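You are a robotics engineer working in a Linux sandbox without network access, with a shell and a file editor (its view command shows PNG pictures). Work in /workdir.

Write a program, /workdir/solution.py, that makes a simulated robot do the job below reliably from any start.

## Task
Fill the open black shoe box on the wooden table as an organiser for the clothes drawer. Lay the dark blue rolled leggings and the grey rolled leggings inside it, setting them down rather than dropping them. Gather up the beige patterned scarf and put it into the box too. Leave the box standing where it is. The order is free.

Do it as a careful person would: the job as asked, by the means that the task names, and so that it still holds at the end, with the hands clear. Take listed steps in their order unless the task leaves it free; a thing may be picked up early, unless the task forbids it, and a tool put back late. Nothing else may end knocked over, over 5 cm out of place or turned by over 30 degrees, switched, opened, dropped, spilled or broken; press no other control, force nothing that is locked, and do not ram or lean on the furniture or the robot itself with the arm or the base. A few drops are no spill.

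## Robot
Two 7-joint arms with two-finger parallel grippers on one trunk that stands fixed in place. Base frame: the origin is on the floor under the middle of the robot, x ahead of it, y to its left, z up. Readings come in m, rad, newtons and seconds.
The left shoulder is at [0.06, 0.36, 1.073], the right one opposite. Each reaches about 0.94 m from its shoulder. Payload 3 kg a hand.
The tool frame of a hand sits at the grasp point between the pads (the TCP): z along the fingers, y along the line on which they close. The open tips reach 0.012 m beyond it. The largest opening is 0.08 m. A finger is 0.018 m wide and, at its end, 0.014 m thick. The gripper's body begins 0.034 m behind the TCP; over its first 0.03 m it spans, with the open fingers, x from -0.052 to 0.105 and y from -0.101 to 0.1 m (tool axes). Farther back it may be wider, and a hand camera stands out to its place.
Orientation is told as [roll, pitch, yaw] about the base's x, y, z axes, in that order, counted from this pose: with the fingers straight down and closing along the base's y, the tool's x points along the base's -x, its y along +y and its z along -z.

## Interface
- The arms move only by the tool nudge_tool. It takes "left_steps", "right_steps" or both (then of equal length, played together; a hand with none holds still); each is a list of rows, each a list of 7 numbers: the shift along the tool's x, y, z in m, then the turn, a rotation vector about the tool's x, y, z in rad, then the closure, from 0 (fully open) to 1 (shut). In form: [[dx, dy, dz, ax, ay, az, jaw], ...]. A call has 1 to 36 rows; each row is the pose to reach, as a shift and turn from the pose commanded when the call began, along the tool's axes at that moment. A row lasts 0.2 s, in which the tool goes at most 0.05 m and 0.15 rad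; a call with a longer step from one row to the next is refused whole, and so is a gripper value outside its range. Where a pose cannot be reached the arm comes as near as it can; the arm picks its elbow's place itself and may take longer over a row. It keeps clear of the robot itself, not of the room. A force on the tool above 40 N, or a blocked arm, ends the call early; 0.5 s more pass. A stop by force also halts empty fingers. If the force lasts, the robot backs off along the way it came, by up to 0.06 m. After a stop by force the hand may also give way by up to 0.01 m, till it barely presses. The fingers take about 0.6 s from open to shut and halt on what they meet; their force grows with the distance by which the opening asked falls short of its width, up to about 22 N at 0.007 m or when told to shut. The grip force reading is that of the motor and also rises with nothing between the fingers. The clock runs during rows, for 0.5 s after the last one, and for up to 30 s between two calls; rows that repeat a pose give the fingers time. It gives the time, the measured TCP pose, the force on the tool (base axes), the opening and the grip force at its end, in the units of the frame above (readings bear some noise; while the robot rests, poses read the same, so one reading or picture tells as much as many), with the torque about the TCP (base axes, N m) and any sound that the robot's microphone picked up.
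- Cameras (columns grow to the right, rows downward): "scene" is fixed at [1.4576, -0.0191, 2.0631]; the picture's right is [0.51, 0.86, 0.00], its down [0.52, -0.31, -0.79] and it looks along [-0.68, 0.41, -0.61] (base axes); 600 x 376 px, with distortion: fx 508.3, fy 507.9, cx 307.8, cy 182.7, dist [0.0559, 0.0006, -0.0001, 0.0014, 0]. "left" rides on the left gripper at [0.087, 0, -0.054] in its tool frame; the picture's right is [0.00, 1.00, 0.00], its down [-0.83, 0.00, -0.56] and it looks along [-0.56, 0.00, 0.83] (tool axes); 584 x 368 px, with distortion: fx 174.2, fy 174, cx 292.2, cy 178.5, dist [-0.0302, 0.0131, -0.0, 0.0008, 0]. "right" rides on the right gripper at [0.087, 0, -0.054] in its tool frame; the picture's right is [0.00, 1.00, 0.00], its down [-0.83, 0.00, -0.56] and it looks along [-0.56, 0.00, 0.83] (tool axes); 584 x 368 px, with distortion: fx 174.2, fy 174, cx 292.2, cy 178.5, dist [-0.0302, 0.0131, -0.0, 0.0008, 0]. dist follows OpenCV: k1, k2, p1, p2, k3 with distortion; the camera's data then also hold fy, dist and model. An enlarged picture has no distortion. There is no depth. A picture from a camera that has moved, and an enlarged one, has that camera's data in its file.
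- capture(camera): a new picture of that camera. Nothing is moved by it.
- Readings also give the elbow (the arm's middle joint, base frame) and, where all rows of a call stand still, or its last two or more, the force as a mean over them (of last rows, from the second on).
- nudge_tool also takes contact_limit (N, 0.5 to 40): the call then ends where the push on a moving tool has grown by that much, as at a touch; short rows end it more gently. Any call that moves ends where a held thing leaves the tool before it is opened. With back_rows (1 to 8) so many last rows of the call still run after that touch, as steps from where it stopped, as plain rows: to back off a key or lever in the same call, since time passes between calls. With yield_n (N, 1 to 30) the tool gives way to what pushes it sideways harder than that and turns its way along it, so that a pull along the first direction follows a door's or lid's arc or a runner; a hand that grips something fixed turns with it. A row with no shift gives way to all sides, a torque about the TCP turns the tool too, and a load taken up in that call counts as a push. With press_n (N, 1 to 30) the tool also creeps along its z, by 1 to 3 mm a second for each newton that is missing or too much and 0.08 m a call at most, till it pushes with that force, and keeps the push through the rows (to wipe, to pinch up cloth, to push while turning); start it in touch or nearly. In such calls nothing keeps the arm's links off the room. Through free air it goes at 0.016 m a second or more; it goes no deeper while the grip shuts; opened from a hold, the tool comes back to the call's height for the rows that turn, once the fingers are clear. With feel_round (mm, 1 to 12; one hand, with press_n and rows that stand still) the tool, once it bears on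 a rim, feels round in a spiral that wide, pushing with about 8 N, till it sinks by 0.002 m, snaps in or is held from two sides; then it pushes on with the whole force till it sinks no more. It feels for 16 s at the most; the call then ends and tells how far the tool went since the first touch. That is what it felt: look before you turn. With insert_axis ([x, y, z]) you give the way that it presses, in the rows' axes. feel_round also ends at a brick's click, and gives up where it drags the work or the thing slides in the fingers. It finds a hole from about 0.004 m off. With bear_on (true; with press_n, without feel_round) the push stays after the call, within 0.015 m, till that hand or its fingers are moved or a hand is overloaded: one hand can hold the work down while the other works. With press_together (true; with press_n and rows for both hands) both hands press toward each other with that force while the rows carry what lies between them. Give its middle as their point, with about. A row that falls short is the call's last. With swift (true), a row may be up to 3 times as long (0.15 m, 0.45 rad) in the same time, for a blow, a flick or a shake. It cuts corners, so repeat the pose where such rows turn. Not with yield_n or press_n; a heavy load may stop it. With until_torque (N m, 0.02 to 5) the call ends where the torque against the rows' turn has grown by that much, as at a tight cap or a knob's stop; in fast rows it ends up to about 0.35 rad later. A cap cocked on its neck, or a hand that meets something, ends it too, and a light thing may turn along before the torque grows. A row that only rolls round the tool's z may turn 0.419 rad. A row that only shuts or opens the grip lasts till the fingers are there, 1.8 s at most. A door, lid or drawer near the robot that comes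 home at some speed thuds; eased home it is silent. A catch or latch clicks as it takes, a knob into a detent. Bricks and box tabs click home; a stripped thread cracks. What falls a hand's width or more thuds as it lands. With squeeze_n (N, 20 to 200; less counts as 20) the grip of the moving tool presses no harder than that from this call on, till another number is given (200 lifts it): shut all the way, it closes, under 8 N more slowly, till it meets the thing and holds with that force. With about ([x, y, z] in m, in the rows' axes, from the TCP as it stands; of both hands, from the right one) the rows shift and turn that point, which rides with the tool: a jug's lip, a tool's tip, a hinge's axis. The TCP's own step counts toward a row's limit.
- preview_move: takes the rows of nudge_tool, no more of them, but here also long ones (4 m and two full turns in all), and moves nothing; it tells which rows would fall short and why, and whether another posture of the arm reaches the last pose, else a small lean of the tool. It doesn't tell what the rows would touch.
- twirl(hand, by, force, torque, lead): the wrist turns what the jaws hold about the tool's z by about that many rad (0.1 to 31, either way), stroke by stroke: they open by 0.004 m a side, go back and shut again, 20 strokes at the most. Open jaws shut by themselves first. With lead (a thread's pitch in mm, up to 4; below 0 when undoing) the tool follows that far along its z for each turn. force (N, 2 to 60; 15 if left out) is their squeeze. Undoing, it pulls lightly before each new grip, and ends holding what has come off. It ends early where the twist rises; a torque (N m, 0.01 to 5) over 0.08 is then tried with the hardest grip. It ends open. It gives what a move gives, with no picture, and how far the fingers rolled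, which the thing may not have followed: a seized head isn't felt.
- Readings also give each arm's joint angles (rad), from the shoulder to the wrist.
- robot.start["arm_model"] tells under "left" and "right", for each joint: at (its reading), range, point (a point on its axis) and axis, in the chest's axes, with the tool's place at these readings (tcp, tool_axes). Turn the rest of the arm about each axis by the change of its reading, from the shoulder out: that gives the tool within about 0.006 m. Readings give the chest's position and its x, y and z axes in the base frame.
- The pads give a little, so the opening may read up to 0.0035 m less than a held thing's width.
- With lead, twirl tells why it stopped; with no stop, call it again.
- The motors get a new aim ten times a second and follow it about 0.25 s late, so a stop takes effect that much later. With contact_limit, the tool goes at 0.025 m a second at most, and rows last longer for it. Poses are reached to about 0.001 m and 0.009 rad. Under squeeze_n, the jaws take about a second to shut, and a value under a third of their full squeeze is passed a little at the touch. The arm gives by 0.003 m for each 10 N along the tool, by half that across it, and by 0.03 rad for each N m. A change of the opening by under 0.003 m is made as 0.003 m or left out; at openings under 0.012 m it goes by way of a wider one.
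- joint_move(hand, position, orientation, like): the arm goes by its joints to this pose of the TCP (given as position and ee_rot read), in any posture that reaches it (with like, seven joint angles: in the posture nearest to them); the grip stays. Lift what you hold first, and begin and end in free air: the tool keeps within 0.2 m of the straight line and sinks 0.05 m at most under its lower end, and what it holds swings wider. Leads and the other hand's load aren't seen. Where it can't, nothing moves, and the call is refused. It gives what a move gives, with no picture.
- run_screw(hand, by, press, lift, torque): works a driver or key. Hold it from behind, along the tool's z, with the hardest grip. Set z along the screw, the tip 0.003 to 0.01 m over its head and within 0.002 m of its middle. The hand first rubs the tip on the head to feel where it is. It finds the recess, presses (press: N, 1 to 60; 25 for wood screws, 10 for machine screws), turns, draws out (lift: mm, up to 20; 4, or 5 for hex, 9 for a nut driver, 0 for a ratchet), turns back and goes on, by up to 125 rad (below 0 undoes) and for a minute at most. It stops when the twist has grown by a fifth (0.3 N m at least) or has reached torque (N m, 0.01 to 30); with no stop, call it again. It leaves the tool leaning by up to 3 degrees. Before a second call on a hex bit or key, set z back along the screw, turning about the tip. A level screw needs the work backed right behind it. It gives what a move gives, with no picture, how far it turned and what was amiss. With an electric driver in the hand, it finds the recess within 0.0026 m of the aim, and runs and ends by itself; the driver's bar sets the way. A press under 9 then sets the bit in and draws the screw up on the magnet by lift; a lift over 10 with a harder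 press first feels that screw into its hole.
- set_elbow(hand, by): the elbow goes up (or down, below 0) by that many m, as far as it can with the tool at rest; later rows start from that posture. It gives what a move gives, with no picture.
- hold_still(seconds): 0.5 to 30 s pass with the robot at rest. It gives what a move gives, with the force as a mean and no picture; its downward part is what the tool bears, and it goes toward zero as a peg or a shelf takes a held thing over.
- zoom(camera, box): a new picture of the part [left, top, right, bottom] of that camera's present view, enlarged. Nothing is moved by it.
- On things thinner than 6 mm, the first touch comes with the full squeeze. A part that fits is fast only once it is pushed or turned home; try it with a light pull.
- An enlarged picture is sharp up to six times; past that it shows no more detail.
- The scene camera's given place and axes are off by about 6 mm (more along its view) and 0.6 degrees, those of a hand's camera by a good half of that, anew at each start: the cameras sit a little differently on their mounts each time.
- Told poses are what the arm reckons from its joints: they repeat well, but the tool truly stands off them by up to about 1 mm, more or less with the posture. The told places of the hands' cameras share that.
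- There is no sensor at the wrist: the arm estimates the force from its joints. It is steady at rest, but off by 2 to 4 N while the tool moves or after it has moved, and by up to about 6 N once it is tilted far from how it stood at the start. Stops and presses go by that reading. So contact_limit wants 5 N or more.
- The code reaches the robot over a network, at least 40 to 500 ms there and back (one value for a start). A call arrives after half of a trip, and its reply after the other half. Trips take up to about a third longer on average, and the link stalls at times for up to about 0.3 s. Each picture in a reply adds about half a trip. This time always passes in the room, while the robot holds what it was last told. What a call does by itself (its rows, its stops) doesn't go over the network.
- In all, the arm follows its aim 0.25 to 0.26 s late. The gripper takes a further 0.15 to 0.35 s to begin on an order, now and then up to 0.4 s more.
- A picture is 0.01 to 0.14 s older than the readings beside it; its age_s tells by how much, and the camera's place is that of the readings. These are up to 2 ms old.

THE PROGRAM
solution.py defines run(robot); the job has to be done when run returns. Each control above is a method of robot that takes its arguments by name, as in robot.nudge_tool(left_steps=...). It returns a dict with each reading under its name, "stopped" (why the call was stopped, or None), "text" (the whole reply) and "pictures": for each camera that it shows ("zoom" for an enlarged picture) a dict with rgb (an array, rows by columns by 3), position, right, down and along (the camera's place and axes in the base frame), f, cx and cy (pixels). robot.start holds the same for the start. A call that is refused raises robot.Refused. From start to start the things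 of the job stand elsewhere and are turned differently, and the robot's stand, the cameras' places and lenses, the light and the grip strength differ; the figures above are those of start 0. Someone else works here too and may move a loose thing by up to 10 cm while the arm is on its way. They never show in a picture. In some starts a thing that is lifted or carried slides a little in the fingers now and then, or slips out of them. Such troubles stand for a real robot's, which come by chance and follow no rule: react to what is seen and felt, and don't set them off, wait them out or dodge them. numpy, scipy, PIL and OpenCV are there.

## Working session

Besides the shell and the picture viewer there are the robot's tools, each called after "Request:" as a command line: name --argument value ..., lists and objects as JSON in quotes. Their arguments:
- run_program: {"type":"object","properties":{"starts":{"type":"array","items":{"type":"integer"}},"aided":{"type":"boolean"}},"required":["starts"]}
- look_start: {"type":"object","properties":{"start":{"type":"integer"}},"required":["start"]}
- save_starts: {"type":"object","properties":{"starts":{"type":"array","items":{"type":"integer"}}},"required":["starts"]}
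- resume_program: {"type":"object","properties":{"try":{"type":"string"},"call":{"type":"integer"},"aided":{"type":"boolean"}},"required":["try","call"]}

Start 0 reads:
clock: 0.0
left_position: [0.0687, 0.7794, 1.148]
left_ee_rot: [0.0, 0.0, 0.0]
left_wrist_force: [0.0, 0.0, 0.0]
left_moment: [0.0, 0.0, 0.0]
left_gripper_width: 0.08
left_grasp_force: 0.1
left_joint angles: [-1.419, -0.44, -0.113, 2.32, -0.051, 1.26, -1.504]
left_elbow: [0.0421, 0.3021, 1.394]
right_position: [0.5599, 0.0007, 1.2334]
right_ee_rot: [0.0, 0.0, 0.0]
right_wrist_force: [0.0, 0.0, 0.0]
right_moment: [0.0, 0.0, 0.0]
right_gripper_width: 0.08
right_grasp_force: 0.0
right_joint angles: [0.572, 0.197, 0.059, 1.398, -0.012, 1.548, 0.632]
right_elbow: [0.1769, -0.279, 1.367]
chest position: [-0.0001, 0.0001, 1.0729]
chest axes: [[1.0, 0.0, 0.0], [0.0, 1.0, 0.0], [0.0, 0.0, 1.0]]
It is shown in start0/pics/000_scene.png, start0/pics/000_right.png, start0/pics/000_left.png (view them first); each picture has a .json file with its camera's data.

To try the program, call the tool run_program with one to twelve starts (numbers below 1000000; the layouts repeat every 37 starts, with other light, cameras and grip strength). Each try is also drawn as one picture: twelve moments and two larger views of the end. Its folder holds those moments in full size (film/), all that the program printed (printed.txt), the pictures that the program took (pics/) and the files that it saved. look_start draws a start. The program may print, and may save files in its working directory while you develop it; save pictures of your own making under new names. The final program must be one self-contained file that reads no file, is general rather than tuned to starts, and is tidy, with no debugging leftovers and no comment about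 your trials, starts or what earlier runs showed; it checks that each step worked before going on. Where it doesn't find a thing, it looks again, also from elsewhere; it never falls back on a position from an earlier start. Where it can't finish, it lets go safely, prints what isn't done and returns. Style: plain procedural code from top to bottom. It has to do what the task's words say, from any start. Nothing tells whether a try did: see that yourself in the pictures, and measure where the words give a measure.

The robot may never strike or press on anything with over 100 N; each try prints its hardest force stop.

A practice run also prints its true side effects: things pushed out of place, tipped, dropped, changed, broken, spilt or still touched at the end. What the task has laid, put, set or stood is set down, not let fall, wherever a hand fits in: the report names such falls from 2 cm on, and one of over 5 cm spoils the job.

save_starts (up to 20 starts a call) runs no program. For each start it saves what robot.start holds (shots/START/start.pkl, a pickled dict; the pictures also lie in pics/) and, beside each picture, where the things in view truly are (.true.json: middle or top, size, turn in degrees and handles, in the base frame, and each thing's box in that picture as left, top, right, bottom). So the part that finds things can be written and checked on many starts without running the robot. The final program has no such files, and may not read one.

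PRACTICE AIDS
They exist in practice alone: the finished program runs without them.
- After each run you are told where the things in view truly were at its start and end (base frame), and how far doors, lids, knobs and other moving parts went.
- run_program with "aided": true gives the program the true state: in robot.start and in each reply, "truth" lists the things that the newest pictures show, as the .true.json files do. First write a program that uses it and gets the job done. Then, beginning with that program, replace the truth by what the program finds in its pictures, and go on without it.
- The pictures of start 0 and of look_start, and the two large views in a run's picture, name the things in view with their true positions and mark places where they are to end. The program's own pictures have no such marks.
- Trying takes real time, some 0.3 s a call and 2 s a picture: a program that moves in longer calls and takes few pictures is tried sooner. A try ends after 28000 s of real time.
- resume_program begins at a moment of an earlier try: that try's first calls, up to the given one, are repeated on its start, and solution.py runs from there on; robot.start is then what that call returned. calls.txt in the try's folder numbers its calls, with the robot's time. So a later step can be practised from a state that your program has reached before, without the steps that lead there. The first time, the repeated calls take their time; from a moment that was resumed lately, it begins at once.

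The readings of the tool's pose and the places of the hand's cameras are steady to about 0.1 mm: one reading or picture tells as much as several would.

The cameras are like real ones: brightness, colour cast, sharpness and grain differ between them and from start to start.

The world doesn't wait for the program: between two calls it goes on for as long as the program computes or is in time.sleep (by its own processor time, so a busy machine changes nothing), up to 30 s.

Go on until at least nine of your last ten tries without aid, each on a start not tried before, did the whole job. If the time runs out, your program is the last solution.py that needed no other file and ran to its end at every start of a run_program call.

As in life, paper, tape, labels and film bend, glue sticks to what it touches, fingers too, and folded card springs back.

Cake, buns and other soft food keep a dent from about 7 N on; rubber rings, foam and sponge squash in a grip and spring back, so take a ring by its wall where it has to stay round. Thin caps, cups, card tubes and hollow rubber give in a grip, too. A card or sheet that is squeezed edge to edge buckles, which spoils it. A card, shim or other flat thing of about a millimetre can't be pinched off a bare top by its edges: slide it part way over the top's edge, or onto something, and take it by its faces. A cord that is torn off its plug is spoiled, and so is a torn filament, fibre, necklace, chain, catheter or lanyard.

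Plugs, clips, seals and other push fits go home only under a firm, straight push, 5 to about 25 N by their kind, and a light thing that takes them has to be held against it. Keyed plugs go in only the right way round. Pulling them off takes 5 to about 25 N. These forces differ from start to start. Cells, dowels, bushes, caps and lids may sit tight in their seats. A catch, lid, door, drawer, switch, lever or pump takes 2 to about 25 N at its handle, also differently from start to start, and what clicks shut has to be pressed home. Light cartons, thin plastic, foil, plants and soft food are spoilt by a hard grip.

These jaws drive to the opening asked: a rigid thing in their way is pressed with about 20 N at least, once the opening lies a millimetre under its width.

```bash
cd /workdir; ls -laR . | head -50; for f in start0/pics/*.json; do echo $f; cat $f; echo; done; nproc; free -g; python3 -V; pip list 2>/dev/null
```

```text
.:
total 16
drwxr-xr-x  4 agent agent 4096 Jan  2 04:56 .
drwxr-xr-x 22 root  root  4096 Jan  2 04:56 ..
drwxr-xr-x  2 agent agent 4096 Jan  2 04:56 pics
drwxr-xr-x  3 agent agent 4096 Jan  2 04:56 start0

./pics:
total 8
drwxr-xr-x 2 agent agent 4096 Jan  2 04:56 .
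drwxr-xr-x 4 agent agent 4096 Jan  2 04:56 ..

./start0:
total 12
drwxr-xr-x 3 agent agent 4096 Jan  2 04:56 .
drwxr-xr-x 4 agent agent 4096 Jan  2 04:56 ..
drwxr-xr-x 2 agent agent 4096 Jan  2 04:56 pics

./start0/pics:
total 924
drwxr-xr-x 2 agent agent   4096 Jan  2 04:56 .
drwxr-xr-x 3 agent agent   4096 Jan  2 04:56 ..
-rw-r--r-- 1 agent agent    274 Jan  1  1970 000_left.json
-rw-r--r-- 1 agent agent 283706 Jan  1  1970 000_left.png
-rw-r--r-- 1 agent agent    272 Jan  1  1970 000_right.json
-rw-r--r-- 1 agent agent 338078 Jan  1  1970 000_right.png
-rw-r--r-- 1 agent agent    274 Jan  1  1970 000_scene.json
-rw-r--r-- 1 agent agent 298142 Jan  1  1970 000_scene.png
start0/pics/000_left.json
{"position": [-0.0178, 0.7787, 1.2013], "right": [-0.0002, 1.0, -0.0002], "down": [0.8275, 0.0003, 0.5615], "along": [0.5615, -0.0002, -0.8275], "f": 174.2, "cx": 292.2, "cy": 178.5, "fy": 174.0, "dist": [-0.0302, 0.0131, -0.0, 0.0008, 0], "model": "radial", "age_s": 0.037}
start0/pics/000_right.json
{"position": [0.4738, -0.0009, 1.2866], "right": [0.0003, 1.0, 0.0007], "down": [0.8277, -0.0007, 0.5612], "along": [0.5612, 0.0004, -0.8277], "f": 174.2, "cx": 292.2, "cy": 178.5, "fy": 174.0, "dist": [-0.0302, 0.0131, -0.0, 0.0008, 0], "model": "radial", "age_s": 0.046}
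start0/pics/000_scene.json
{"position": [1.4576, -0.0191, 2.0631], "right": [0.5134, 0.8582, 0.0], "down": [0.523, -0.3129, -0.7928], "along": [-0.6804, 0.407, -0.6094], "f": 508.3, "cx": 307.8, "cy": 182.7, "fy": 507.9, "dist": [0.0559, 0.0006, -0.0001, 0.0014, 0], "model": "radial", "age_s": 0.028}
2
               total        used        free      shared  buff/cache   available
Mem:               3           0           3           0           0           3
Swap:              0           0           0
Python 3.13.15
```

View /workdir/start0/pics/000_scene.png

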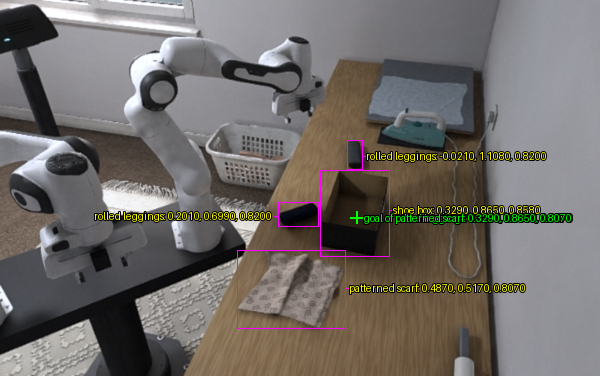

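View /workdir/start0/pics/000_right.png

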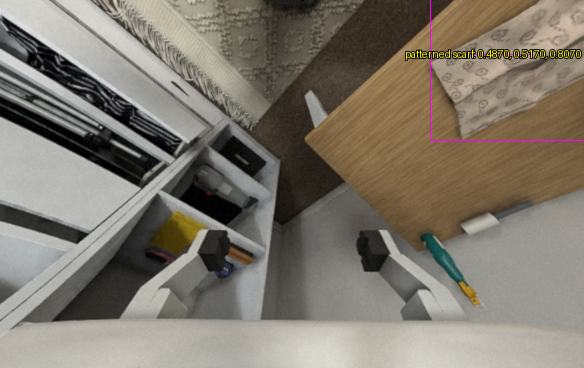

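View /workdir/start0/pics/000_left.png

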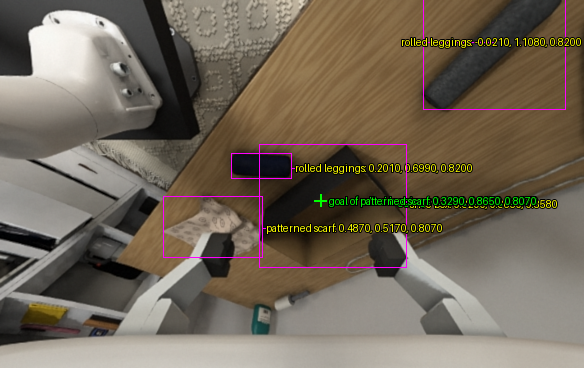

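Request:
save_starts --starts '[0,1,2,3,4,5,6,7,8,9,10,11,12,13,14,15,16,17,18,19]'

```text
shots/0: start.pkl, pics/000_scene.true.json, pics/000_right.true.json, pics/000_left.true.json
shots/1: start.pkl, pics/000_scene.true.json, pics/000_right.true.json, pics/000_left.true.json
shots/2: start.pkl, pics/000_scene.true.json, pics/000_right.true.json, pics/000_left.true.json
shots/3: start.pkl, pics/000_scene.true.json, pics/000_right.true.json, pics/000_left.true.json
shots/4: start.pkl, pics/000_scene.true.json, pics/000_right.true.json, pics/000_left.true.json
shots/5: start.pkl, pics/000_scene.true.json, pics/000_right.true.json, pics/000_left.true.json
shots/6: start.pkl, pics/000_scene.true.json, pics/000_right.true.json, pics/000_left.true.json
shots/7: start.pkl, pics/000_scene.true.json, pics/000_right.true.json, pics/000_left.true.json
shots/8: start.pkl, pics/000_scene.true.json, pics/000_right.true.json, pics/000_left.true.json
shots/9: start.pkl, pics/000_scene.true.json, pics/000_right.true.json, pics/000_left.true.json
shots/10: start.pkl, pics/000_scene.true.json, pics/000_right.true.json, pics/000_left.true.json
shots/11: start.pkl, pics/000_scene.true.json, pics/000_right.true.json, pics/000_left.true.json
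shots/12: start.pkl, pics/000_scene.true.json, pics/000_right.true.json, pics/000_left.true.json
shots/13: start.pkl, pics/000_scene.true.json, pics/000_right.true.json, pics/000_left.true.json
shots/14: start.pkl, pics/000_scene.true.json, pics/000_right.true.json, pics/000_left.true.json
shots/15: start.pkl, pics/000_scene.true.json, pics/000_right.true.json, pics/000_left.true.json
shots/16: start.pkl, pics/000_scene.true.json, pics/000_right.true.json, pics/000_left.true.json
shots/17: start.pkl, pics/000_scene.true.json, pics/000_right.true.json, pics/000_left.true.json
shots/18: start.pkl, pics/000_scene.true.json, pics/000_right.true.json, pics/000_left.true.json
shots/19: start.pkl, pics/000_scene.true.json, pics/000_right.true.json, pics/000_left.true.json
```

```bash
cd /workdir; ls shots/0/pics; for f in shots/0/pics/*.true.json; do echo $f; cat $f; echo; done; python3 -c "
import pickle
d=pickle.load(open('shots/0/start.pkl','rb'))
for k,v in d.items():
    if k=='pictures':
        for c,p in v.items(): print(c,{a:(b if a!='rgb' else b.shape) for a,b in p.items()})
    else: print(k,':',v)
"; python3 -c "
import numpy,scipy,cv2,PIL;print(numpy.__version__,scipy.__version__,cv2.__version__,PIL.__version__)
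import matplotlib"
```

```text
000_left.json
000_left.png
000_left.true.json
000_right.json
000_right.png
000_right.true.json
000_scene.json
000_scene.png
000_scene.true.json
shots/0/pics/000_left.true.json
{"time_s": 0.0, "things": [{"name": "rolled leggings", "centre": [0.201, 0.699, 0.82], "size": [0.144, 0.057, 0.039], "yaw": -93.0, "tilt": 0, "foot_top_z": [0.8, 0.839], "box": [231, 153, 291, 178]}, {"name": "shoe box", "centre": [0.329, 0.865, 0.858], "size": [0.311, 0.191, 0.116], "yaw": 135.0, "tilt": 0, "foot_top_z": [0.8, 0.916], "box": [259, 144, 406, 267]}, {"name": "rolled leggings", "centre": [-0.021, 1.108, 0.82], "size": [0.176, 0.059, 0.04], "yaw": 148.0, "tilt": 0, "foot_top_z": [0.8, 0.84], "box": [423, -22, 565, 109]}, {"name": "patterned scarf", "centre": [0.487, 0.517, 0.807], "corners": [[0.664, 0.501, 0.803], [0.507, 0.699, 0.801], [0.306, 0.509, 0.819], [0.475, 0.321, 0.806]], "top_z": 0.844, "own_corners": [[0.507, 0.699, 0.801], [0.306, 0.509, 0.819], [0.475, 0.321, 0.806], [0.664, 0.501, 0.803]], "lies_open": 0.34, "neck": [0.554, 0.41, 0.811], "box": [163, 196, 262, 257]}]}
shots/0/pics/000_right.true.json
{"time_s": 0.0, "things": [{"name": "rolled leggings", "centre": [0.201, 0.699, 0.82], "size": [0.144, 0.057, 0.039], "yaw": -93.0, "tilt": 0, "foot_top_z": [0.8, 0.839]}, {"name": "shoe box", "centre": [0.329, 0.865, 0.858], "size": [0.311, 0.191, 0.116], "yaw": 135.0, "tilt": 0, "foot_top_z": [0.8, 0.916]}, {"name": "rolled leggings", "centre": [-0.021, 1.108, 0.82], "size": [0.176, 0.059, 0.04], "yaw": 148.0, "tilt": 0, "foot_top_z": [0.8, 0.84]}, {"name": "patterned scarf", "centre": [0.487, 0.517, 0.807], "corners": [[0.664, 0.501, 0.803], [0.507, 0.699, 0.801], [0.306, 0.509, 0.819], [0.475, 0.321, 0.806]], "top_z": 0.844, "own_corners":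 [[0.507, 0.699, 0.801], [0.306, 0.509, 0.819], [0.475, 0.321, 0.806], [0.664, 0.501, 0.803]], "lies_open": 0.34, "neck": [0.554, 0.41, 0.811], "box": [430, -37, 632, 140]}]}
shots/0/pics/000_scene.true.json
{"time_s": 0.0, "things": [{"name": "rolled leggings", "centre": [0.201, 0.699, 0.82], "size": [0.144, 0.057, 0.039], "yaw": -93.0, "tilt": 0, "foot_top_z": [0.8, 0.839], "box": [278, 202, 318, 226]}, {"name": "shoe box", "centre": [0.329, 0.865, 0.858], "size": [0.311, 0.191, 0.116], "yaw": 135.0, "tilt": 0, "foot_top_z": [0.8, 0.916], "box": [320, 170, 389, 256]}, {"name": "rolled leggings", "centre": [-0.021, 1.108, 0.82], "size": [0.176, 0.059, 0.04], "yaw": 148.0, "tilt": 0, "foot_top_z": [0.8, 0.84], "box": [347, 140, 362, 169]}, {"name": "patterned scarf", "centre": [0.487, 0.517, 0.807], "corners": [[0.664, 0.501, 0.803], [0.507, 0.699, 0.801], [0.306, 0.509, 0.819], [0.475, 0.321, 0.806]], "top_z": 0.844, "own_corners": [[0.507, 0.699, 0.801], [0.306, 0.509, 0.819], [0.475, 0.321, 0.806], [0.664, 0.501, 0.803]], "lies_open": 0.34, "neck": [0.554, 0.41, 0.811], "box": [237, 250, 345, 328]}]}
stopped : None
text : clock: 0.0
left_position: [0.0687, 0.7794, 1.148]
left_ee_rot: [0.0, 0.0, 0.0]
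left_wrist_force: [0.0, 0.0, 0.0]
left_moment: [0.0, 0.0, 0.0]
left_gripper_width: 0.08
left_grasp_force: 0.1
left_joint angles: [-1.419, -0.44, -0.113, 2.32, -0.051, 1.26, -1.504]
left_elbow: [0.0421, 0.3021, 1.394]
right_position: [0.5599, 0.0007, 1.2334]
right_ee_rot: [0.0, 0.0, 0.0]
right_wrist_force: [0.0, 0.0, 0.0]
right_moment: [0.0, 0.0, 0.0]
right_gripper_width: 0.08
right_grasp_force: 0.0
right_joint angles: [0.572, 0.197, 0.059, 1.398, -0.012, 1.548, 0.632]
right_elbow: [0.1769, -0.279, 1.367]
chest position: [-0.0001, 0.0001, 1.0729]
chest axes: [[1.0, 0.0, 0.0], [0.0, 1.0, 0.0], [0.0, 0.0, 1.0]]
clock : 0.0
left_position : [0.0687, 0.7794, 1.148]
left_ee_rot : [0.0, 0.0, 0.0]
left_wrist_force : [0.0, 0.0, 0.0]
left_moment : [0.0, 0.0, 0.0]
left_gripper_width : 0.08
left_grasp_force : 0.1
left_joint angles : [-1.419, -0.44, -0.113, 2.32, -0.051, 1.26, -1.504]
left_elbow : [0.0421, 0.3021, 1.394]
right_position : [0.5599, 0.0007, 1.2334]
right_ee_rot : [0.0, 0.0, 0.0]
right_wrist_force : [0.0, 0.0, 0.0]
right_moment : [0.0, 0.0, 0.0]
right_gripper_width : 0.08
right_grasp_force : 0.0
right_joint angles : [0.572, 0.197, 0.059, 1.398, -0.012, 1.548, 0.632]
right_elbow : [0.1769, -0.279, 1.367]
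chest position : [-0.0001, 0.0001, 1.0729]
chest axes : [[1.0, 0.0, 0.0], [0.0, 1.0, 0.0], [0.0, 0.0, 1.0]]
scene {'position': array([ 1.4576, -0.0191,  2.0631]), 'right': array([0.5134, 0.8582, 0.    ]), 'down': array([ 0.523 , -0.3129, -0.7928]), 'along': array([-0.6804,  0.407 , -0.6094]), 'f': 508.3, 'cx': 307.8, 'cy': 182.7, 'fy': 507.9, 'dist': array([ 0.0559,  0.0006, -0.0001,  0.0014,  0.    ]), 'model': 'radial', 'age_s': 0.028, 'rgb': (376, 600, 3)}
right {'position': array([ 4.7380e-01, -9.0000e-04,  1.2866e+00]), 'right': array([3.e-04, 1.e+00, 7.e-04]), 'down': array([ 8.277e-01, -7.000e-04,  5.612e-01]), 'along': array([ 5.612e-01,  4.000e-04, -8.277e-01]), 'f': 174.2, 'cx': 292.2, 'cy': 178.5, 'fy': 174.0, 'dist': array([-0.0302,  0.0131, -0.    ,  0.0008,  0.    ]), 'model': 'radial', 'age_s': 0.046, 'rgb': (368, 584, 3)}
left {'position': array([-0.0178,  0.7787,  1.2013]), 'right': array([-2.e-04,  1.e+00, -2.e-04]), 'down': array([8.275e-01, 3.000e-04, 5.615e-01]), 'along': array([ 5.615e-01, -2.000e-04, -8.275e-01]), 'f': 174.2, 'cx': 292.2, 'cy': 178.5, 'fy': 174.0, 'dist': array([-0.0302,  0.0131, -0.    ,  0.0008,  0.    ]), 'model': 'radial', 'age_s': 0.037, 'rgb': (368, 584, 3)}
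arm_model : {'left': {'at': [-1.41843, -0.44017, -0.1131, 2.31937, -0.05061, 1.26083, -1.50535], 'range': [[-2.86234, 2.86234], [-1.72788, 1.72788], [-2.86234, 2.86234], [0.10472, 3.03687], [-2.86234, 2.86234], [-0.57596, 3.12414], [-3.64774, 2.07694]], 'point': [[0.06, 0.36, 0.0], [0.06, 0.36, 0.0], [0.0396, 0.2269, 0.2859], [0.0416, 0.3016, 0.3208], [0.063, 0.6919, 0.2819], [0.063, 0.6919, 0.2819], [0.0687, 0.7796, 0.1749]], 'axis': [[0.0, 0.0, -1.0], [-0.9884, 0.1518, 0.0], [0.0647, 0.4212, -0.9047], [-0.9976, 0.0499, -0.0481], [-0.0622, -0.9501, 0.3056], [-0.9979, 0.0654, 0.0001], [0.0001, 0.0006, 1.0]], 'slides': [False, False, False, False, False, False, False], 'tcp': [0.0687, 0.7795, 0.0749], 'tool_axes': [[-1.0, -0.0001, 0.0001], [-0.0001, 1.0, -0.0006], [-0.0001, -0.0006, -1.0]]}, 'right': {'at': [0.57299, 0.19687, 0.06004, 1.39766, -0.01134, 1.54758, 0.63268], 'range': [[-2.86234, 2.86234], [-1.72788, 1.72788], [-2.86234, 2.86234], [0.10472, 3.03687], [-2.86234, 2.86234], [-0.57596, 3.12414], [-3.64774, 2.07694]], 'point': [[0.06, -0.36, 0.0], [0.06, -0.36, 0.0], [0.1119, -0.3265, 0.3099], [0.1771, -0.2785, 0.2938], [0.4889, -0.0513, 0.3673], [0.4889, -0.0513, 0.3673], [0.5599, 0.0007, 0.2603]], 'axis': [[0.0, 0.0, 1.0], [-0.5422, 0.8402, 0.0], [0.1643, 0.106, 0.9807], [-0.5907, 0.8068, 0.0117], [0.8065, 0.5908, -0.0233], [-0.5909, 0.8067, 0.0003], [-0.0003, 0.0002, -1.0]], 'slides': [False, False, False, False, False, False, False], 'tcp': [0.5599, 0.0007, 0.1603], 'tool_axes': [[-1.0, 0.0004, 0.0003], [0.0004, 1.0, 0.0002], [-0.0003, 0.0002, -1.0]]}}
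2.3.5 1.16.1 4.12.0 12.3.0Traceback (most recent call last):
  File "<string>", line 3, in <module>
    import matplotlib
ModuleNotFoundError: No module named 'matplotlib'
```

Request:
save_starts --starts '[20,21,22,23,24,25,26,27,28,29,30,31,32,33,34,35,36,37,38,39]'

```text
shots/20: start.pkl, pics/000_scene.true.json, pics/000_right.true.json, pics/000_left.true.json
shots/21: start.pkl, pics/000_scene.true.json, pics/000_right.true.json, pics/000_left.true.json
shots/22: start.pkl, pics/000_scene.true.json, pics/000_right.true.json, pics/000_left.true.json
shots/23: start.pkl, pics/000_scene.true.json, pics/000_right.true.json, pics/000_left.true.json
shots/24: start.pkl, pics/000_scene.true.json, pics/000_right.true.json, pics/000_left.true.json
shots/25: start.pkl, pics/000_scene.true.json, pics/000_right.true.json, pics/000_left.true.json
shots/26: start.pkl, pics/000_scene.true.json, pics/000_right.true.json, pics/000_left.true.json
shots/27: start.pkl, pics/000_scene.true.json, pics/000_right.true.json, pics/000_left.true.json
shots/28: start.pkl, pics/000_scene.true.json, pics/000_right.true.json, pics/000_left.true.json
shots/29: start.pkl, pics/000_scene.true.json, pics/000_right.true.json, pics/000_left.true.json
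shots/30: start.pkl, pics/000_scene.true.json, pics/000_right.true.json, pics/000_left.true.json
shots/31: start.pkl, pics/000_scene.true.json, pics/000_right.true.json, pics/000_left.true.json
shots/32: start.pkl, pics/000_scene.true.json, pics/000_right.true.json, pics/000_left.true.json
shots/33: start.pkl, pics/000_scene.true.json, pics/000_right.true.json, pics/000_left.true.json
shots/34: start.pkl, pics/000_scene.true.json, pics/000_right.true.json, pics/000_left.true.json
shots/35: start.pkl, pics/000_scene.true.json, pics/000_right.true.json, pics/000_left.true.json
shots/36: start.pkl, pics/000_scene.true.json, pics/000_right.true.json, pics/000_left.true.json
shots/37: start.pkl, pics/000_scene.true.json, pics/000_right.true.json, pics/000_left.true.json
shots/38: start.pkl, pics/000_scene.true.json, pics/000_right.true.json, pics/000_left.true.json
shots/39: start.pkl, pics/000_scene.true.json, pics/000_right.true.json, pics/000_left.true.json
```

```bash
cd /workdir; cat > summ.py <<'E'
import pickle,json,numpy as np,glob
from PIL import Image,ImageDraw
for s in range(40):
    d=pickle.load(open(f'shots/{s}/start.pkl','rb'))
    t=json.load(open(f'shots/{s}/pics/000_scene.true.json'))['things']
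    print(s,'L',d['left_position'],d['left_ee_rot'],'R',d['right_position'],'cam',d['pictures']['scene']['position'],d['chest position'])
    for x in t:
        print('    ',x['name'],x['centre'],x.get('size'),x.get('yaw'),x.get('foot_top_z'),x.get('top_z'),x.get('lies_open'))
for cam in ['scene','left']:
  for k in range(0,40,12):
    W=Image.new('RGB',(1800,4*376))
    for i,s in enumerate(range(k,min(40,k+12))):
        d=pickle.load(open(f'shots/{s}/start.pkl','rb'))
        im=Image.fromarray(d['pictures'][cam]['rgb']); ImageDraw.Draw(im).text((5,5),str(s),fill=(255,0,0),font_size=24)
        W.paste(im,(i%3*600,i//3*376))
    W.save(f'pics/m_{cam}_{k}.png')
E
python3 summ.py
```

```text
0 L [0.0687, 0.7794, 1.148] [0.0, 0.0, 0.0] R [0.5599, 0.0007, 1.2334] cam [ 1.4576 -0.0191  2.0631] [-0.0001, 0.0001, 1.0729]
     rolled leggings [0.201, 0.699, 0.82] [0.144, 0.057, 0.039] -93.0 [0.8, 0.839] None None
     shoe box [0.329, 0.865, 0.858] [0.311, 0.191, 0.116] 135.0 [0.8, 0.916] None None
     rolled leggings [-0.021, 1.108, 0.82] [0.176, 0.059, 0.04] 148.0 [0.8, 0.84] None None
     patterned scarf [0.487, 0.517, 0.807] None None None 0.844 0.34
1 L [0.372, 0.436, 1.2083] [-0.002, 0.002, 0.0] R [0.54, 0.0627, 1.1884] cam [-1.0488  0.5992  1.7193] [-0.0, 0.0, 1.0729]
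     rolled leggings [0.251, 1.044, 0.82] [0.144, 0.057, 0.039] -149.0 [0.8, 0.839] None None
     shoe box [0.385, 0.906, 0.858] [0.311, 0.191, 0.116] 33.0 [0.8, 0.916] None None
     rolled leggings [0.047, 0.854, 0.82] [0.176, 0.059, 0.04] -38.0 [0.8, 0.84] None None
     patterned scarf [0.523, 0.623, 0.807] None None None 0.844 0.34
2 L [0.3368, 0.4376, 1.1934] [0.0, -0.002, 0.0] R [0.3331, 0.0439, 1.1579] cam [0.3051 1.0859 2.2405] [-0.0, -0.0002, 1.0731]
     rolled leggings [0.162, 0.881, 0.82] [0.144, 0.057, 0.039] 28.0 [0.8, 0.839] None None
     shoe box [0.362, 0.822, 0.858] [0.311, 0.191, 0.116] 55.0 [0.8, 0.916] None None
     rolled leggings [0.043, 1.016, 0.82] [0.176, 0.059, 0.04] -44.0 [0.8, 0.84] None None
     patterned scarf [0.594, 0.623, 0.807] None None None 0.844 0.34
3 L [0.3914, 0.5595, 1.1283] [0.0, 0.0, 0.002] R [0.4772, 0.0894, 1.1843] cam [-0.1924  1.3968  1.8307] [-0.0, 0.0, 1.0732]
     rolled leggings [0.278, 0.698, 0.82] [0.144, 0.057, 0.039] 145.0 [0.8, 0.839] None None
     shoe box [0.484, 0.929, 0.858] [0.311, 0.191, 0.116] -113.0 [0.8, 0.916] None None
     rolled leggings [0.059, 0.879, 0.82] [0.176, 0.059, 0.04] 6.0 [0.8, 0.84] None None
     patterned scarf [0.594, 0.552, 0.807] None None None 0.844 0.34
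4 L [0.0689, 0.7793, 1.2352] [0.0, 0.0, -0.002] R [0.4851, 0.0054, 1.1741] cam [-0.9342  0.9503  1.8257] [-0.0, -0.0, 1.073]
     rolled leggings [0.043, 0.855, 0.82] [0.144, 0.057, 0.039] -33.0 [0.8, 0.839] None None
     shoe box [0.209, 0.676, 0.858] [0.311, 0.191, 0.116] 46.0 [0.8, 0.916] None None
     rolled leggings [-0.029, 1.085, 0.82] [0.176, 0.059, 0.04] 83.0 [0.8, 0.84] None None
     patterned scarf [0.452, 0.552, 0.807] None None None 0.844 0.34
5 L [0.2968, 0.4505, 1.221] [-0.002, -0.002, 0.002] R [0.4757, 0.0959, 1.1546] cam [0.061  1.1054 2.1805] [0.0, -0.0, 1.0728]
     rolled leggings [0.333, 0.973, 0.82] [0.144, 0.057, 0.039] 130.0 [0.8, 0.839] None None
     shoe box [0.428, 0.746, 0.858] [0.311, 0.191, 0.116] -136.0 [0.8, 0.916] None None
     rolled leggings [0.097, 1.052, 0.82] [0.176, 0.059, 0.04] 177.0 [0.8, 0.84] None None
     patterned scarf [0.664, 0.623, 0.807] None None None 0.844 0.34
6 L [0.0687, 0.7798, 1.2348] [0.0, 0.0, 0.0] R [0.523, 0.0232, 1.211] cam [0.0343 1.4445 2.1206] [0.0, -0.0001, 1.0731]
     rolled leggings [0.286, 0.954, 0.82] [0.144, 0.057, 0.039] 27.0 [0.8, 0.839] None None
     shoe box [0.52, 0.899, 0.858] [0.311, 0.191, 0.116] 65.0 [0.8, 0.916] None None
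     rolled leggings [-0.029, 1.089, 0.82] [0.176, 0.059, 0.04] -75.0 [0.8, 0.84] None None
     patterned scarf [0.594, 0.552, 0.807] None None None 0.844 0.34
7 L [0.382, 0.3987, 1.1269] [0.0, 0.0, 0.0] R [0.4824, 0.0536, 1.16] cam [-1.4211  0.7078  1.9859] [0.0001, -0.0, 1.0729]
     rolled leggings [0.303, 0.952, 0.82] [0.144, 0.057, 0.039] -155.0 [0.8, 0.839] None None
     shoe box [0.505, 0.815, 0.858] [0.311, 0.191, 0.116] -168.0 [0.8, 0.916] None None
     rolled leggings [-0.003, 1.014, 0.82] [0.176, 0.059, 0.04] 168.0 [0.8, 0.84] None None
     patterned scarf [0.593, 0.553, 0.807] None None None 0.844 0.34
8 L [0.0687, 0.78, 1.1924] [0.003, -0.002, 0.0] R [0.5286, 0.0664, 1.1297] cam [-0.0851  1.2696  1.9714] [-0.0, -0.0, 1.073]
     rolled leggings [0.305, 1.013, 0.82] [0.144, 0.057, 0.039] 125.0 [0.8, 0.839] None None
     shoe box [0.407, 0.766, 0.858] [0.311, 0.191, 0.116] -146.0 [0.8, 0.916] None None
     rolled leggings [0.096, 1.018, 0.82] [0.176, 0.059, 0.04] -68.0 [0.8, 0.84] None None
     patterned scarf [0.664, 0.623, 0.807] None None None 0.844 0.34
9 L [0.0684, 0.7796, 1.165] [0.0, 0.002, 0.0] R [0.5211, 0.0131, 1.1366] cam [1.6093 0.1337 1.9635] [-0.0002, 0.0, 1.073]
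     rolled leggings [0.138, 0.874, 0.82] [0.144, 0.057, 0.039] 60.0 [0.8, 0.839] None None
     shoe box [0.444, 0.833, 0.858] [0.311, 0.191, 0.116] 29.0 [0.8, 0.916] None None
     rolled leggings [0.027, 1.036, 0.82] [0.176, 0.059, 0.04] -160.0 [0.8, 0.84] None None
     patterned scarf [0.594, 0.623, 0.807] None None None 0.844 0.34
10 L [0.0693, 0.7801, 1.2174] [0.002, -0.002, 0.0] R [0.4832, 0.0413, 1.1625] cam [1.3667 0.4675 2.2365] [-0.0001, -0.0, 1.073]
     rolled leggings [0.293, 0.82, 0.82] [0.144, 0.057, 0.039] 49.0 [0.8, 0.839] None None
     shoe box [0.575, 0.852, 0.858] [0.311, 0.191, 0.116] -57.0 [0.8, 0.916] None None
     rolled leggings [0.048, 0.925, 0.82] [0.176, 0.059, 0.04] -9.0 [0.8, 0.84] None None
     patterned scarf [0.629, 0.517, 0.807] None None None 0.844 0.34
11 L [0.069, 0.7795, 1.1403] [-0.002, 0.0, 0.0] R [0.4846, 0.0057, 1.1971] cam [ 1.0224 -0.5756  2.2856] [-0.0001, 0.0001, 1.0731]
     rolled leggings [0.215, 0.89, 0.82] [0.144, 0.057, 0.039] 37.0 [0.8, 0.839] None None
     shoe box [0.361, 0.75, 0.858] [0.311, 0.191, 0.116] -142.0 [0.8, 0.916] None None
     rolled leggings [0.114, 1.003, 0.82] [0.176, 0.059, 0.04] 93.0 [0.8, 0.84] None None
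     patterned scarf [0.594, 0.552, 0.807] None None None 0.844 0.34
12 L [0.1923, 0.7586, 1.192] [0.0, 0.0, 0.0] R [0.4811, 0.06, 1.2155] cam [-1.1534  0.4274  1.7648] [-0.0001, -0.0, 1.073]
     rolled leggings [0.001, 0.892, 0.82] [0.144, 0.057, 0.039] -149.0 [0.8, 0.839] None None
     shoe box [0.336, 0.901, 0.858] [0.311, 0.191, 0.116] -115.0 [0.8, 0.916] None None
     rolled leggings [0.15, 1.106, 0.82] [0.176, 0.059, 0.04] -143.0 [0.8, 0.84] None None
     patterned scarf [0.452, 0.623, 0.807] None None None 0.844 0.34
13 L [0.0687, 0.7797, 1.1329] [0.0, 0.0, 0.0] R [0.4839, 0.0343, 1.1987] cam [-0.1147  1.7144  2.2121] [0.0, -0.0, 1.0731]
     rolled leggings [0.152, 0.857, 0.82] [0.144, 0.057, 0.039] 76.0 [0.8, 0.839] None None
     shoe box [0.451, 0.843, 0.858] [0.311, 0.191, 0.116] -145.0 [0.8, 0.916] None None
     rolled leggings [0.039, 1.148, 0.82] [0.176, 0.059, 0.04] 82.0 [0.8, 0.84] None None
     patterned scarf [0.523, 0.552, 0.807] None None None 0.844 0.34
14 L [0.0694, 0.7799, 1.1565] [0.002, 0.0, -0.003] R [0.5275, 0.026, 1.2188] cam [0.3479 1.2422 2.1834] [0.0001, 0.0002, 1.0729]
     rolled leggings [0.345, 1.038, 0.82] [0.144, 0.057, 0.039] -127.0 [0.8, 0.839] None None
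     shoe box [0.473, 0.827, 0.858] [0.311, 0.191, 0.116] 44.0 [0.8, 0.916] None None
     rolled leggings [0.034, 1.087, 0.82] [0.176, 0.059, 0.04] 33.0 [0.8, 0.84] None None
     patterned scarf [0.664, 0.552, 0.807] None None None 0.844 0.34
15 L [0.3581, 0.3718, 1.151] [0.0, 0.0, 0.0] R [0.4846, 0.0162, 1.2219] cam [-0.9524  1.2561  2.0428] [0.0, 0.0, 1.0729]
     rolled leggings [0.186, 0.893, 0.82] [0.144, 0.057, 0.039] -100.0 [0.8, 0.839] None None
     shoe box [0.283, 0.707, 0.858] [0.311, 0.191, 0.116] -135.0 [0.8, 0.916] None None
     rolled leggings [0.027, 1.042, 0.82] [0.176, 0.059, 0.04] -77.0 [0.8, 0.84] None None
     patterned scarf [0.487, 0.517, 0.807] None None None 0.844 0.34
16 L [0.3467, 0.4567, 1.2003] [-0.002, 0.002, 0.0] R [0.479, 0.0775, 1.1912] cam [-0.0362  1.4793  1.8643] [-0.0003, -0.0, 1.0732]
     rolled leggings [0.127, 0.993, 0.82] [0.144, 0.057, 0.039] -37.0 [0.8, 0.839] None None
     shoe box [0.505, 0.779, 0.858] [0.311, 0.191, 0.116] 19.0 [0.8, 0.916] None None
     rolled leggings [0.028, 1.089, 0.82] [0.176, 0.059, 0.04] 33.0 [0.8, 0.84] None None
     patterned scarf [0.664, 0.553, 0.807] None None None 0.844 0.34
17 L [0.0679, 0.7794, 1.1719] [0.0, 0.0, 0.002] R [0.516, 0.0648, 1.1998] cam [1.7049 0.0529 1.8491] [-0.0, 0.0, 1.0731]
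     rolled leggings [0.231, 0.988, 0.82] [0.144, 0.057, 0.039] -103.0 [0.8, 0.839] None None
     shoe box [0.426, 0.817, 0.858] [0.311, 0.191, 0.116] -142.0 [0.8, 0.916] None None
     rolled leggings [0.069, 1.072, 0.82] [0.176, 0.059, 0.04] -40.0 [0.8, 0.84] None None
     patterned scarf [0.593, 0.553, 0.807] None None None 0.844 0.34
18 L [0.3235, 0.4592, 1.2065] [-0.002, 0.0, 0.002] R [0.4771, 0.088, 1.137] cam [-0.6081  0.8935  2.2789] [0.0002, -0.0001, 1.0731]
     rolled leggings [0.081, 0.931, 0.82] [0.144, 0.057, 0.039] -65.0 [0.8, 0.839] None None
     shoe box [0.504, 0.83, 0.858] [0.311, 0.191, 0.116] 38.0 [0.8, 0.916] None None
     rolled leggings [-0.016, 1.127, 0.82] [0.176, 0.059, 0.04] 121.0 [0.8, 0.84] None None
     patterned scarf [0.593, 0.553, 0.807] None None None 0.844 0.34
19 L [0.0687, 0.7796, 1.1538] [0.0, 0.0, 0.0] R [0.3324, 0.048, 1.1397] cam [1.5286 0.1085 2.1048] [-0.0001, 0.0001, 1.0731]
     rolled leggings [0.117, 0.907, 0.82] [0.144, 0.057, 0.039] -114.0 [0.8, 0.839] None None
     shoe box [0.365, 1.029, 0.858] [0.311, 0.191, 0.116] -18.0 [0.8, 0.916] None None
     rolled leggings [0.017, 1.123, 0.82] [0.176, 0.059, 0.04] 39.0 [0.8, 0.84] None None
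     patterned scarf [0.523, 0.623, 0.807] None None None 0.844 0.34
20 L [0.4047, 0.444, 1.1532] [0.0, 0.0, 0.0] R [0.483, 0.0432, 1.1941] cam [-0.4919  0.8077  2.0986] [-0.0001, -0.0001, 1.0729]
     rolled leggings [0.426, 0.966, 0.82] [0.144, 0.057, 0.039] 10.0 [0.8, 0.839] None None
     shoe box [0.372, 0.713, 0.858] [0.311, 0.191, 0.116] 148.0 [0.8, 0.916] None None
     rolled leggings [0.128, 0.872, 0.82] [0.176, 0.059, 0.04] -33.0 [0.8, 0.84] None None
     patterned scarf [0.664, 0.553, 0.807] None None None 0.844 0.34
21 L [0.0688, 0.78, 1.146] [0.0, 0.0, 0.0] R [0.3319, 0.0498, 1.1685] cam [0.2819 1.3018 2.0363] [-0.0002, -0.0002, 1.073]
     rolled leggings [0.248, 1.029, 0.82] [0.144, 0.057, 0.039] 78.0 [0.8, 0.839] None None
     shoe box [0.37, 0.745, 0.858] [0.311, 0.191, 0.116] -128.0 [0.8, 0.916] None None
     rolled leggings [0.027, 1.043, 0.82] [0.176, 0.059, 0.04] -168.0 [0.8, 0.84] None None
     patterned scarf [0.593, 0.553, 0.807] None None None 0.844 0.34
22 L [0.3618, 0.4748, 1.1657] [0.0, 0.002, 0.003] R [0.3319, 0.0521, 1.1783] cam [-0.5457  1.2238  1.877 ] [-0.0001, -0.0, 1.0731]
     rolled leggings [0.253, 0.831, 0.82] [0.144, 0.057, 0.039] 49.0 [0.8, 0.839] None None
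     shoe box [0.458, 0.795, 0.858] [0.311, 0.191, 0.116] -134.0 [0.8, 0.916] None None
     rolled leggings [0.03, 1.04, 0.82] [0.176, 0.059, 0.04] -30.0 [0.8, 0.84] None None
     patterned scarf [0.664, 0.553, 0.807] None None None 0.844 0.34
23 L [0.0686, 0.7801, 1.1285] [0.002, -0.002, 0.002] R [0.4844, 0.0206, 1.2067] cam [1.003  0.6595 2.259 ] [0.0, 0.0001, 1.0729]
     rolled leggings [0.095, 0.806, 0.82] [0.144, 0.057, 0.039] 53.0 [0.8, 0.839] None None
     shoe box [0.318, 0.743, 0.858] [0.311, 0.191, 0.116] -135.0 [0.8, 0.916] None None
     rolled leggings [0.177, 1.095, 0.82] [0.176, 0.059, 0.04] 84.0 [0.8, 0.84] None None
     patterned scarf [0.523, 0.553, 0.807] None None None 0.844 0.34
24 L [0.3401, 0.4612, 1.159] [0.0, 0.0, 0.001] R [0.4819, 0.0528, 1.2034] cam [-0.3715  0.9526  2.2216] [0.0001, -0.0, 1.0731]
     rolled leggings [0.235, 0.98, 0.82] [0.144, 0.057, 0.039] 133.0 [0.8, 0.839] None None
     shoe box [0.446, 0.781, 0.858] [0.311, 0.191, 0.116] 40.0 [0.8, 0.916] None None
     rolled leggings [0.008, 0.994, 0.82] [0.176, 0.059, 0.04] -30.0 [0.8, 0.84] None None
     patterned scarf [0.664, 0.552, 0.807] None None None 0.844 0.34
25 L [0.3523, 0.4588, 1.214] [-0.002, 0.0, 0.0] R [0.4777, 0.0815, 1.2349] cam [-0.2678  0.8819  2.1855] [0.0001, -0.0001, 1.073]
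     rolled leggings [0.309, 1.036, 0.82] [0.144, 0.057, 0.039] 31.0 [0.8, 0.839] None None
     shoe box [0.389, 0.884, 0.858] [0.311, 0.191, 0.116] -135.0 [0.8, 0.916] None None
     rolled leggings [0.112, 0.989, 0.82] [0.176, 0.059, 0.04] 38.0 [0.8, 0.84] None None
     patterned scarf [0.594, 0.694, 0.807] None None None 0.844 0.34
26 L [0.0685, 0.7801, 1.2193] [-0.002, 0.0, 0.0] R [0.4816, 0.0593, 1.1556] cam [-0.7966  1.4302  2.0773] [0.0, 0.0002, 1.0729]
     rolled leggings [0.134, 0.923, 0.82] [0.144, 0.057, 0.039] -135.0 [0.8, 0.839] None None
     shoe box [0.402, 1.013, 0.858] [0.311, 0.191, 0.116] 160.0 [0.8, 0.916] None None
     rolled leggings [0.072, 1.054, 0.82] [0.176, 0.059, 0.04] 140.0 [0.8, 0.84] None None
     patterned scarf [0.593, 0.623, 0.807] None None None 0.844 0.34
27 L [0.34, 0.4666, 1.2014] [0.0, 0.0, 0.0] R [0.4776, 0.0863, 1.1579] cam [-0.32    1.0471  2.2455] [-0.0001, 0.0, 1.0729]
     rolled leggings [0.329, 0.709, 0.82] [0.144, 0.057, 0.039] -79.0 [0.8, 0.839] None None
     shoe box [0.555, 0.861, 0.858] [0.311, 0.191, 0.116] 117.0 [0.8, 0.916] None None
     rolled leggings [0.006, 1.067, 0.82] [0.176, 0.059, 0.04] -149.0 [0.8, 0.84] None None
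     patterned scarf [0.664, 0.552, 0.807] None None None 0.844 0.34
28 L [0.0687, 0.7798, 1.2109] [0.0, 0.001, 0.0] R [0.5909, 0.0073, 1.1599] cam [-0.187   1.5795  2.1288] [-0.0001, -0.0001, 1.0728]
     rolled leggings [0.309, 0.899, 0.82] [0.144, 0.057, 0.039] 58.0 [0.8, 0.839] None None
     shoe box [0.445, 0.806, 0.858] [0.311, 0.191, 0.116] -136.0 [0.8, 0.916] None None
     rolled leggings [0.086, 1.026, 0.82] [0.176, 0.059, 0.04] -124.0 [0.8, 0.84] None None
     patterned scarf [0.664, 0.553, 0.807] None None None 0.844 0.34
29 L [0.3891, 0.45, 1.2146] [0.0, 0.0, 0.0] R [0.4752, 0.0956, 1.1841] cam [-0.3046  1.7616  1.9648] [-0.0, -0.0001, 1.0729]
     rolled leggings [0.371, 0.989, 0.82] [0.144, 0.057, 0.039] 67.0 [0.8, 0.839] None None
     shoe box [0.419, 0.755, 0.858] [0.311, 0.191, 0.116] 56.0 [0.8, 0.916] None None
     rolled leggings [0.034, 1.083, 0.82] [0.176, 0.059, 0.04] -84.0 [0.8, 0.84] None None
     patterned scarf [0.664, 0.553, 0.807] None None None 0.844 0.34
30 L [0.0685, 0.7798, 1.2088] [0.0, 0.0, 0.0] R [0.5156, 0.0385, 1.201] cam [-0.8491  1.1408  1.8236] [0.0001, 0.0, 1.0729]
     rolled leggings [0.143, 1.017, 0.82] [0.144, 0.057, 0.039] 172.0 [0.8, 0.839] None None
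     shoe box [0.288, 0.854, 0.858] [0.311, 0.191, 0.116] -122.0 [0.8, 0.916] None None
     rolled leggings [-0.02, 1.118, 0.82] [0.176, 0.059, 0.04] -97.0 [0.8, 0.84] None None
     patterned scarf [0.452, 0.553, 0.807] None None None 0.844 0.34
31 L [0.3865, 0.4143, 1.2147] [0.0, 0.0, 0.0] R [0.4753, 0.0955, 1.1674] cam [-1.8137  0.5684  2.1074] [-0.0, -0.0001, 1.0729]
     rolled leggings [0.222, 0.894, 0.82] [0.144, 0.057, 0.039] -128.0 [0.8, 0.839] None None
     shoe box [0.532, 0.825, 0.858] [0.311, 0.191, 0.116] 128.0 [0.8, 0.916] None None
     rolled leggings [0.022, 1.006, 0.82] [0.176, 0.059, 0.04] 106.0 [0.8, 0.84] None None
     patterned scarf [0.664, 0.552, 0.807] None None None 0.844 0.34
32 L [0.0683, 0.7798, 1.2219] [0.002, 0.0, 0.0] R [0.5621, 0.0096, 1.1356] cam [1.4842 0.0044 1.961 ] [-0.0001, -0.0, 1.073]
     rolled leggings [0.25, 0.967, 0.82] [0.144, 0.057, 0.039] 146.0 [0.8, 0.839] None None
     shoe box [0.318, 0.742, 0.858] [0.311, 0.191, 0.116] -135.0 [0.8, 0.916] None None
     rolled leggings [0.02, 0.942, 0.82] [0.176, 0.059, 0.04] -48.0 [0.8, 0.84] None None
     patterned scarf [0.523, 0.552, 0.807] None None None 0.844 0.34
33 L [0.3247, 0.4141, 1.2033] [0.002, 0.002, 0.002] R [0.5206, 0.0182, 1.1985] cam [-0.7095  1.0431  1.9873] [0.0, -0.0001, 1.073]
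     rolled leggings [0.272, 1.004, 0.82] [0.144, 0.057, 0.039] 62.0 [0.8, 0.839] None None
     shoe box [0.365, 0.815, 0.858] [0.311, 0.191, 0.116] 40.0 [0.8, 0.916] None None
     rolled leggings [0.016, 1.112, 0.82] [0.176, 0.059, 0.04] -96.0 [0.8, 0.84] None None
     patterned scarf [0.523, 0.623, 0.807] None None None 0.844 0.34
34 L [0.1924, 0.7586, 1.1506] [0.0, 0.0, 0.0] R [0.4836, 0.0393, 1.1317] cam [1.3509 0.0765 2.0938] [0.0, -0.0001, 1.0731]
     rolled leggings [-0.019, 0.879, 0.82] [0.144, 0.057, 0.039] -139.0 [0.8, 0.839] None None
     shoe box [0.202, 0.757, 0.858] [0.311, 0.191, 0.116] -114.0 [0.8, 0.916] None None
     rolled leggings [-0.029, 1.118, 0.82] [0.176, 0.059, 0.04] -31.0 [0.8, 0.84] None None
     patterned scarf [0.452, 0.552, 0.807] None None None 0.844 0.34
35 L [0.3043, 0.4307, 1.2136] [0.0, 0.0, 0.0] R [0.4829, 0.0467, 1.1424] cam [-0.2636  1.2839  2.0061] [-0.0001, -0.0, 1.0729]
     rolled leggings [0.268, 0.867, 0.82] [0.144, 0.057, 0.039] 130.0 [0.8, 0.839] None None
     shoe box [0.479, 0.801, 0.858] [0.311, 0.191, 0.116] 43.0 [0.8, 0.916] None None
     rolled leggings [0.064, 1.087, 0.82] [0.176, 0.059, 0.04] 82.0 [0.8, 0.84] None None
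     patterned scarf [0.664, 0.553, 0.807] None None None 0.844 0.34
36 L [0.193, 0.7585, 1.194] [0.0, 0.0, -0.002] R [0.5897, 0.0189, 1.1512] cam [-1.4718  0.427   1.9601] [0.0001, 0.0001, 1.073]
     rolled leggings [0.01, 0.998, 0.82] [0.144, 0.057, 0.039] 41.0 [0.8, 0.839] None None
     shoe box [0.397, 0.868, 0.858] [0.311, 0.191, 0.116] -154.0 [0.8, 0.916] None None
     rolled leggings [0.085, 0.862, 0.82] [0.176, 0.059, 0.04] -157.0 [0.8, 0.84] None None
     patterned scarf [0.523, 0.552, 0.807] None None None 0.844 0.34
37 L [0.0687, 0.7796, 1.1904] [0.0, 0.0, 0.0] R [0.4809, 0.0609, 1.1854] cam [-1.0681  0.8202  1.8858] [-0.0001, -0.0001, 1.073]
     rolled leggings [0.201, 0.699, 0.82] [0.144, 0.057, 0.039] -93.0 [0.8, 0.839] None None
     shoe box [0.329, 0.865, 0.858] [0.311, 0.191, 0.116] 135.0 [0.8, 0.916] None None
     rolled leggings [-0.022, 1.108, 0.82] [0.176, 0.059, 0.04] 148.0 [0.8, 0.84] None None
     patterned scarf [0.487, 0.517, 0.807] None None None 0.844 0.34
38 L [0.0679, 0.7796, 1.1622] [0.0, 0.0, 0.001] R [0.558, 0.0185, 1.1956] cam [-0.0066  1.2184  2.0502] [0.0001, 0.0001, 1.073]
     rolled leggings [0.251, 1.044, 0.82] [0.144, 0.057, 0.039] -149.0 [0.8, 0.839] None None
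     shoe box [0.385, 0.906, 0.858] [0.311, 0.191, 0.116] 33.0 [0.8, 0.916] None None
     rolled leggings [0.047, 0.854, 0.82] [0.176, 0.059, 0.04] -38.0 [0.8, 0.84] None None
     patterned scarf [0.523, 0.623, 0.807] None None None 0.844 0.34
39 L [0.0685, 0.7798, 1.1386] [0.002, 0.0, 0.0] R [0.5328, 0.0238, 1.2272] cam [ 1.2118 -0.2327  2.2632] [0.0002, -0.0001, 1.0729]
     rolled leggings [0.162, 0.881, 0.82] [0.144, 0.057, 0.039] 28.0 [0.8, 0.839] None None
     shoe box [0.362, 0.822, 0.858] [0.311, 0.191, 0.116] 55.0 [0.8, 0.916] None None
     rolled leggings [0.043, 1.016, 0.82] [0.176, 0.059, 0.04] -44.0 [0.8, 0.84] None None
     patterned scarf [0.594, 0.623, 0.807] None None None 0.844 0.34
```

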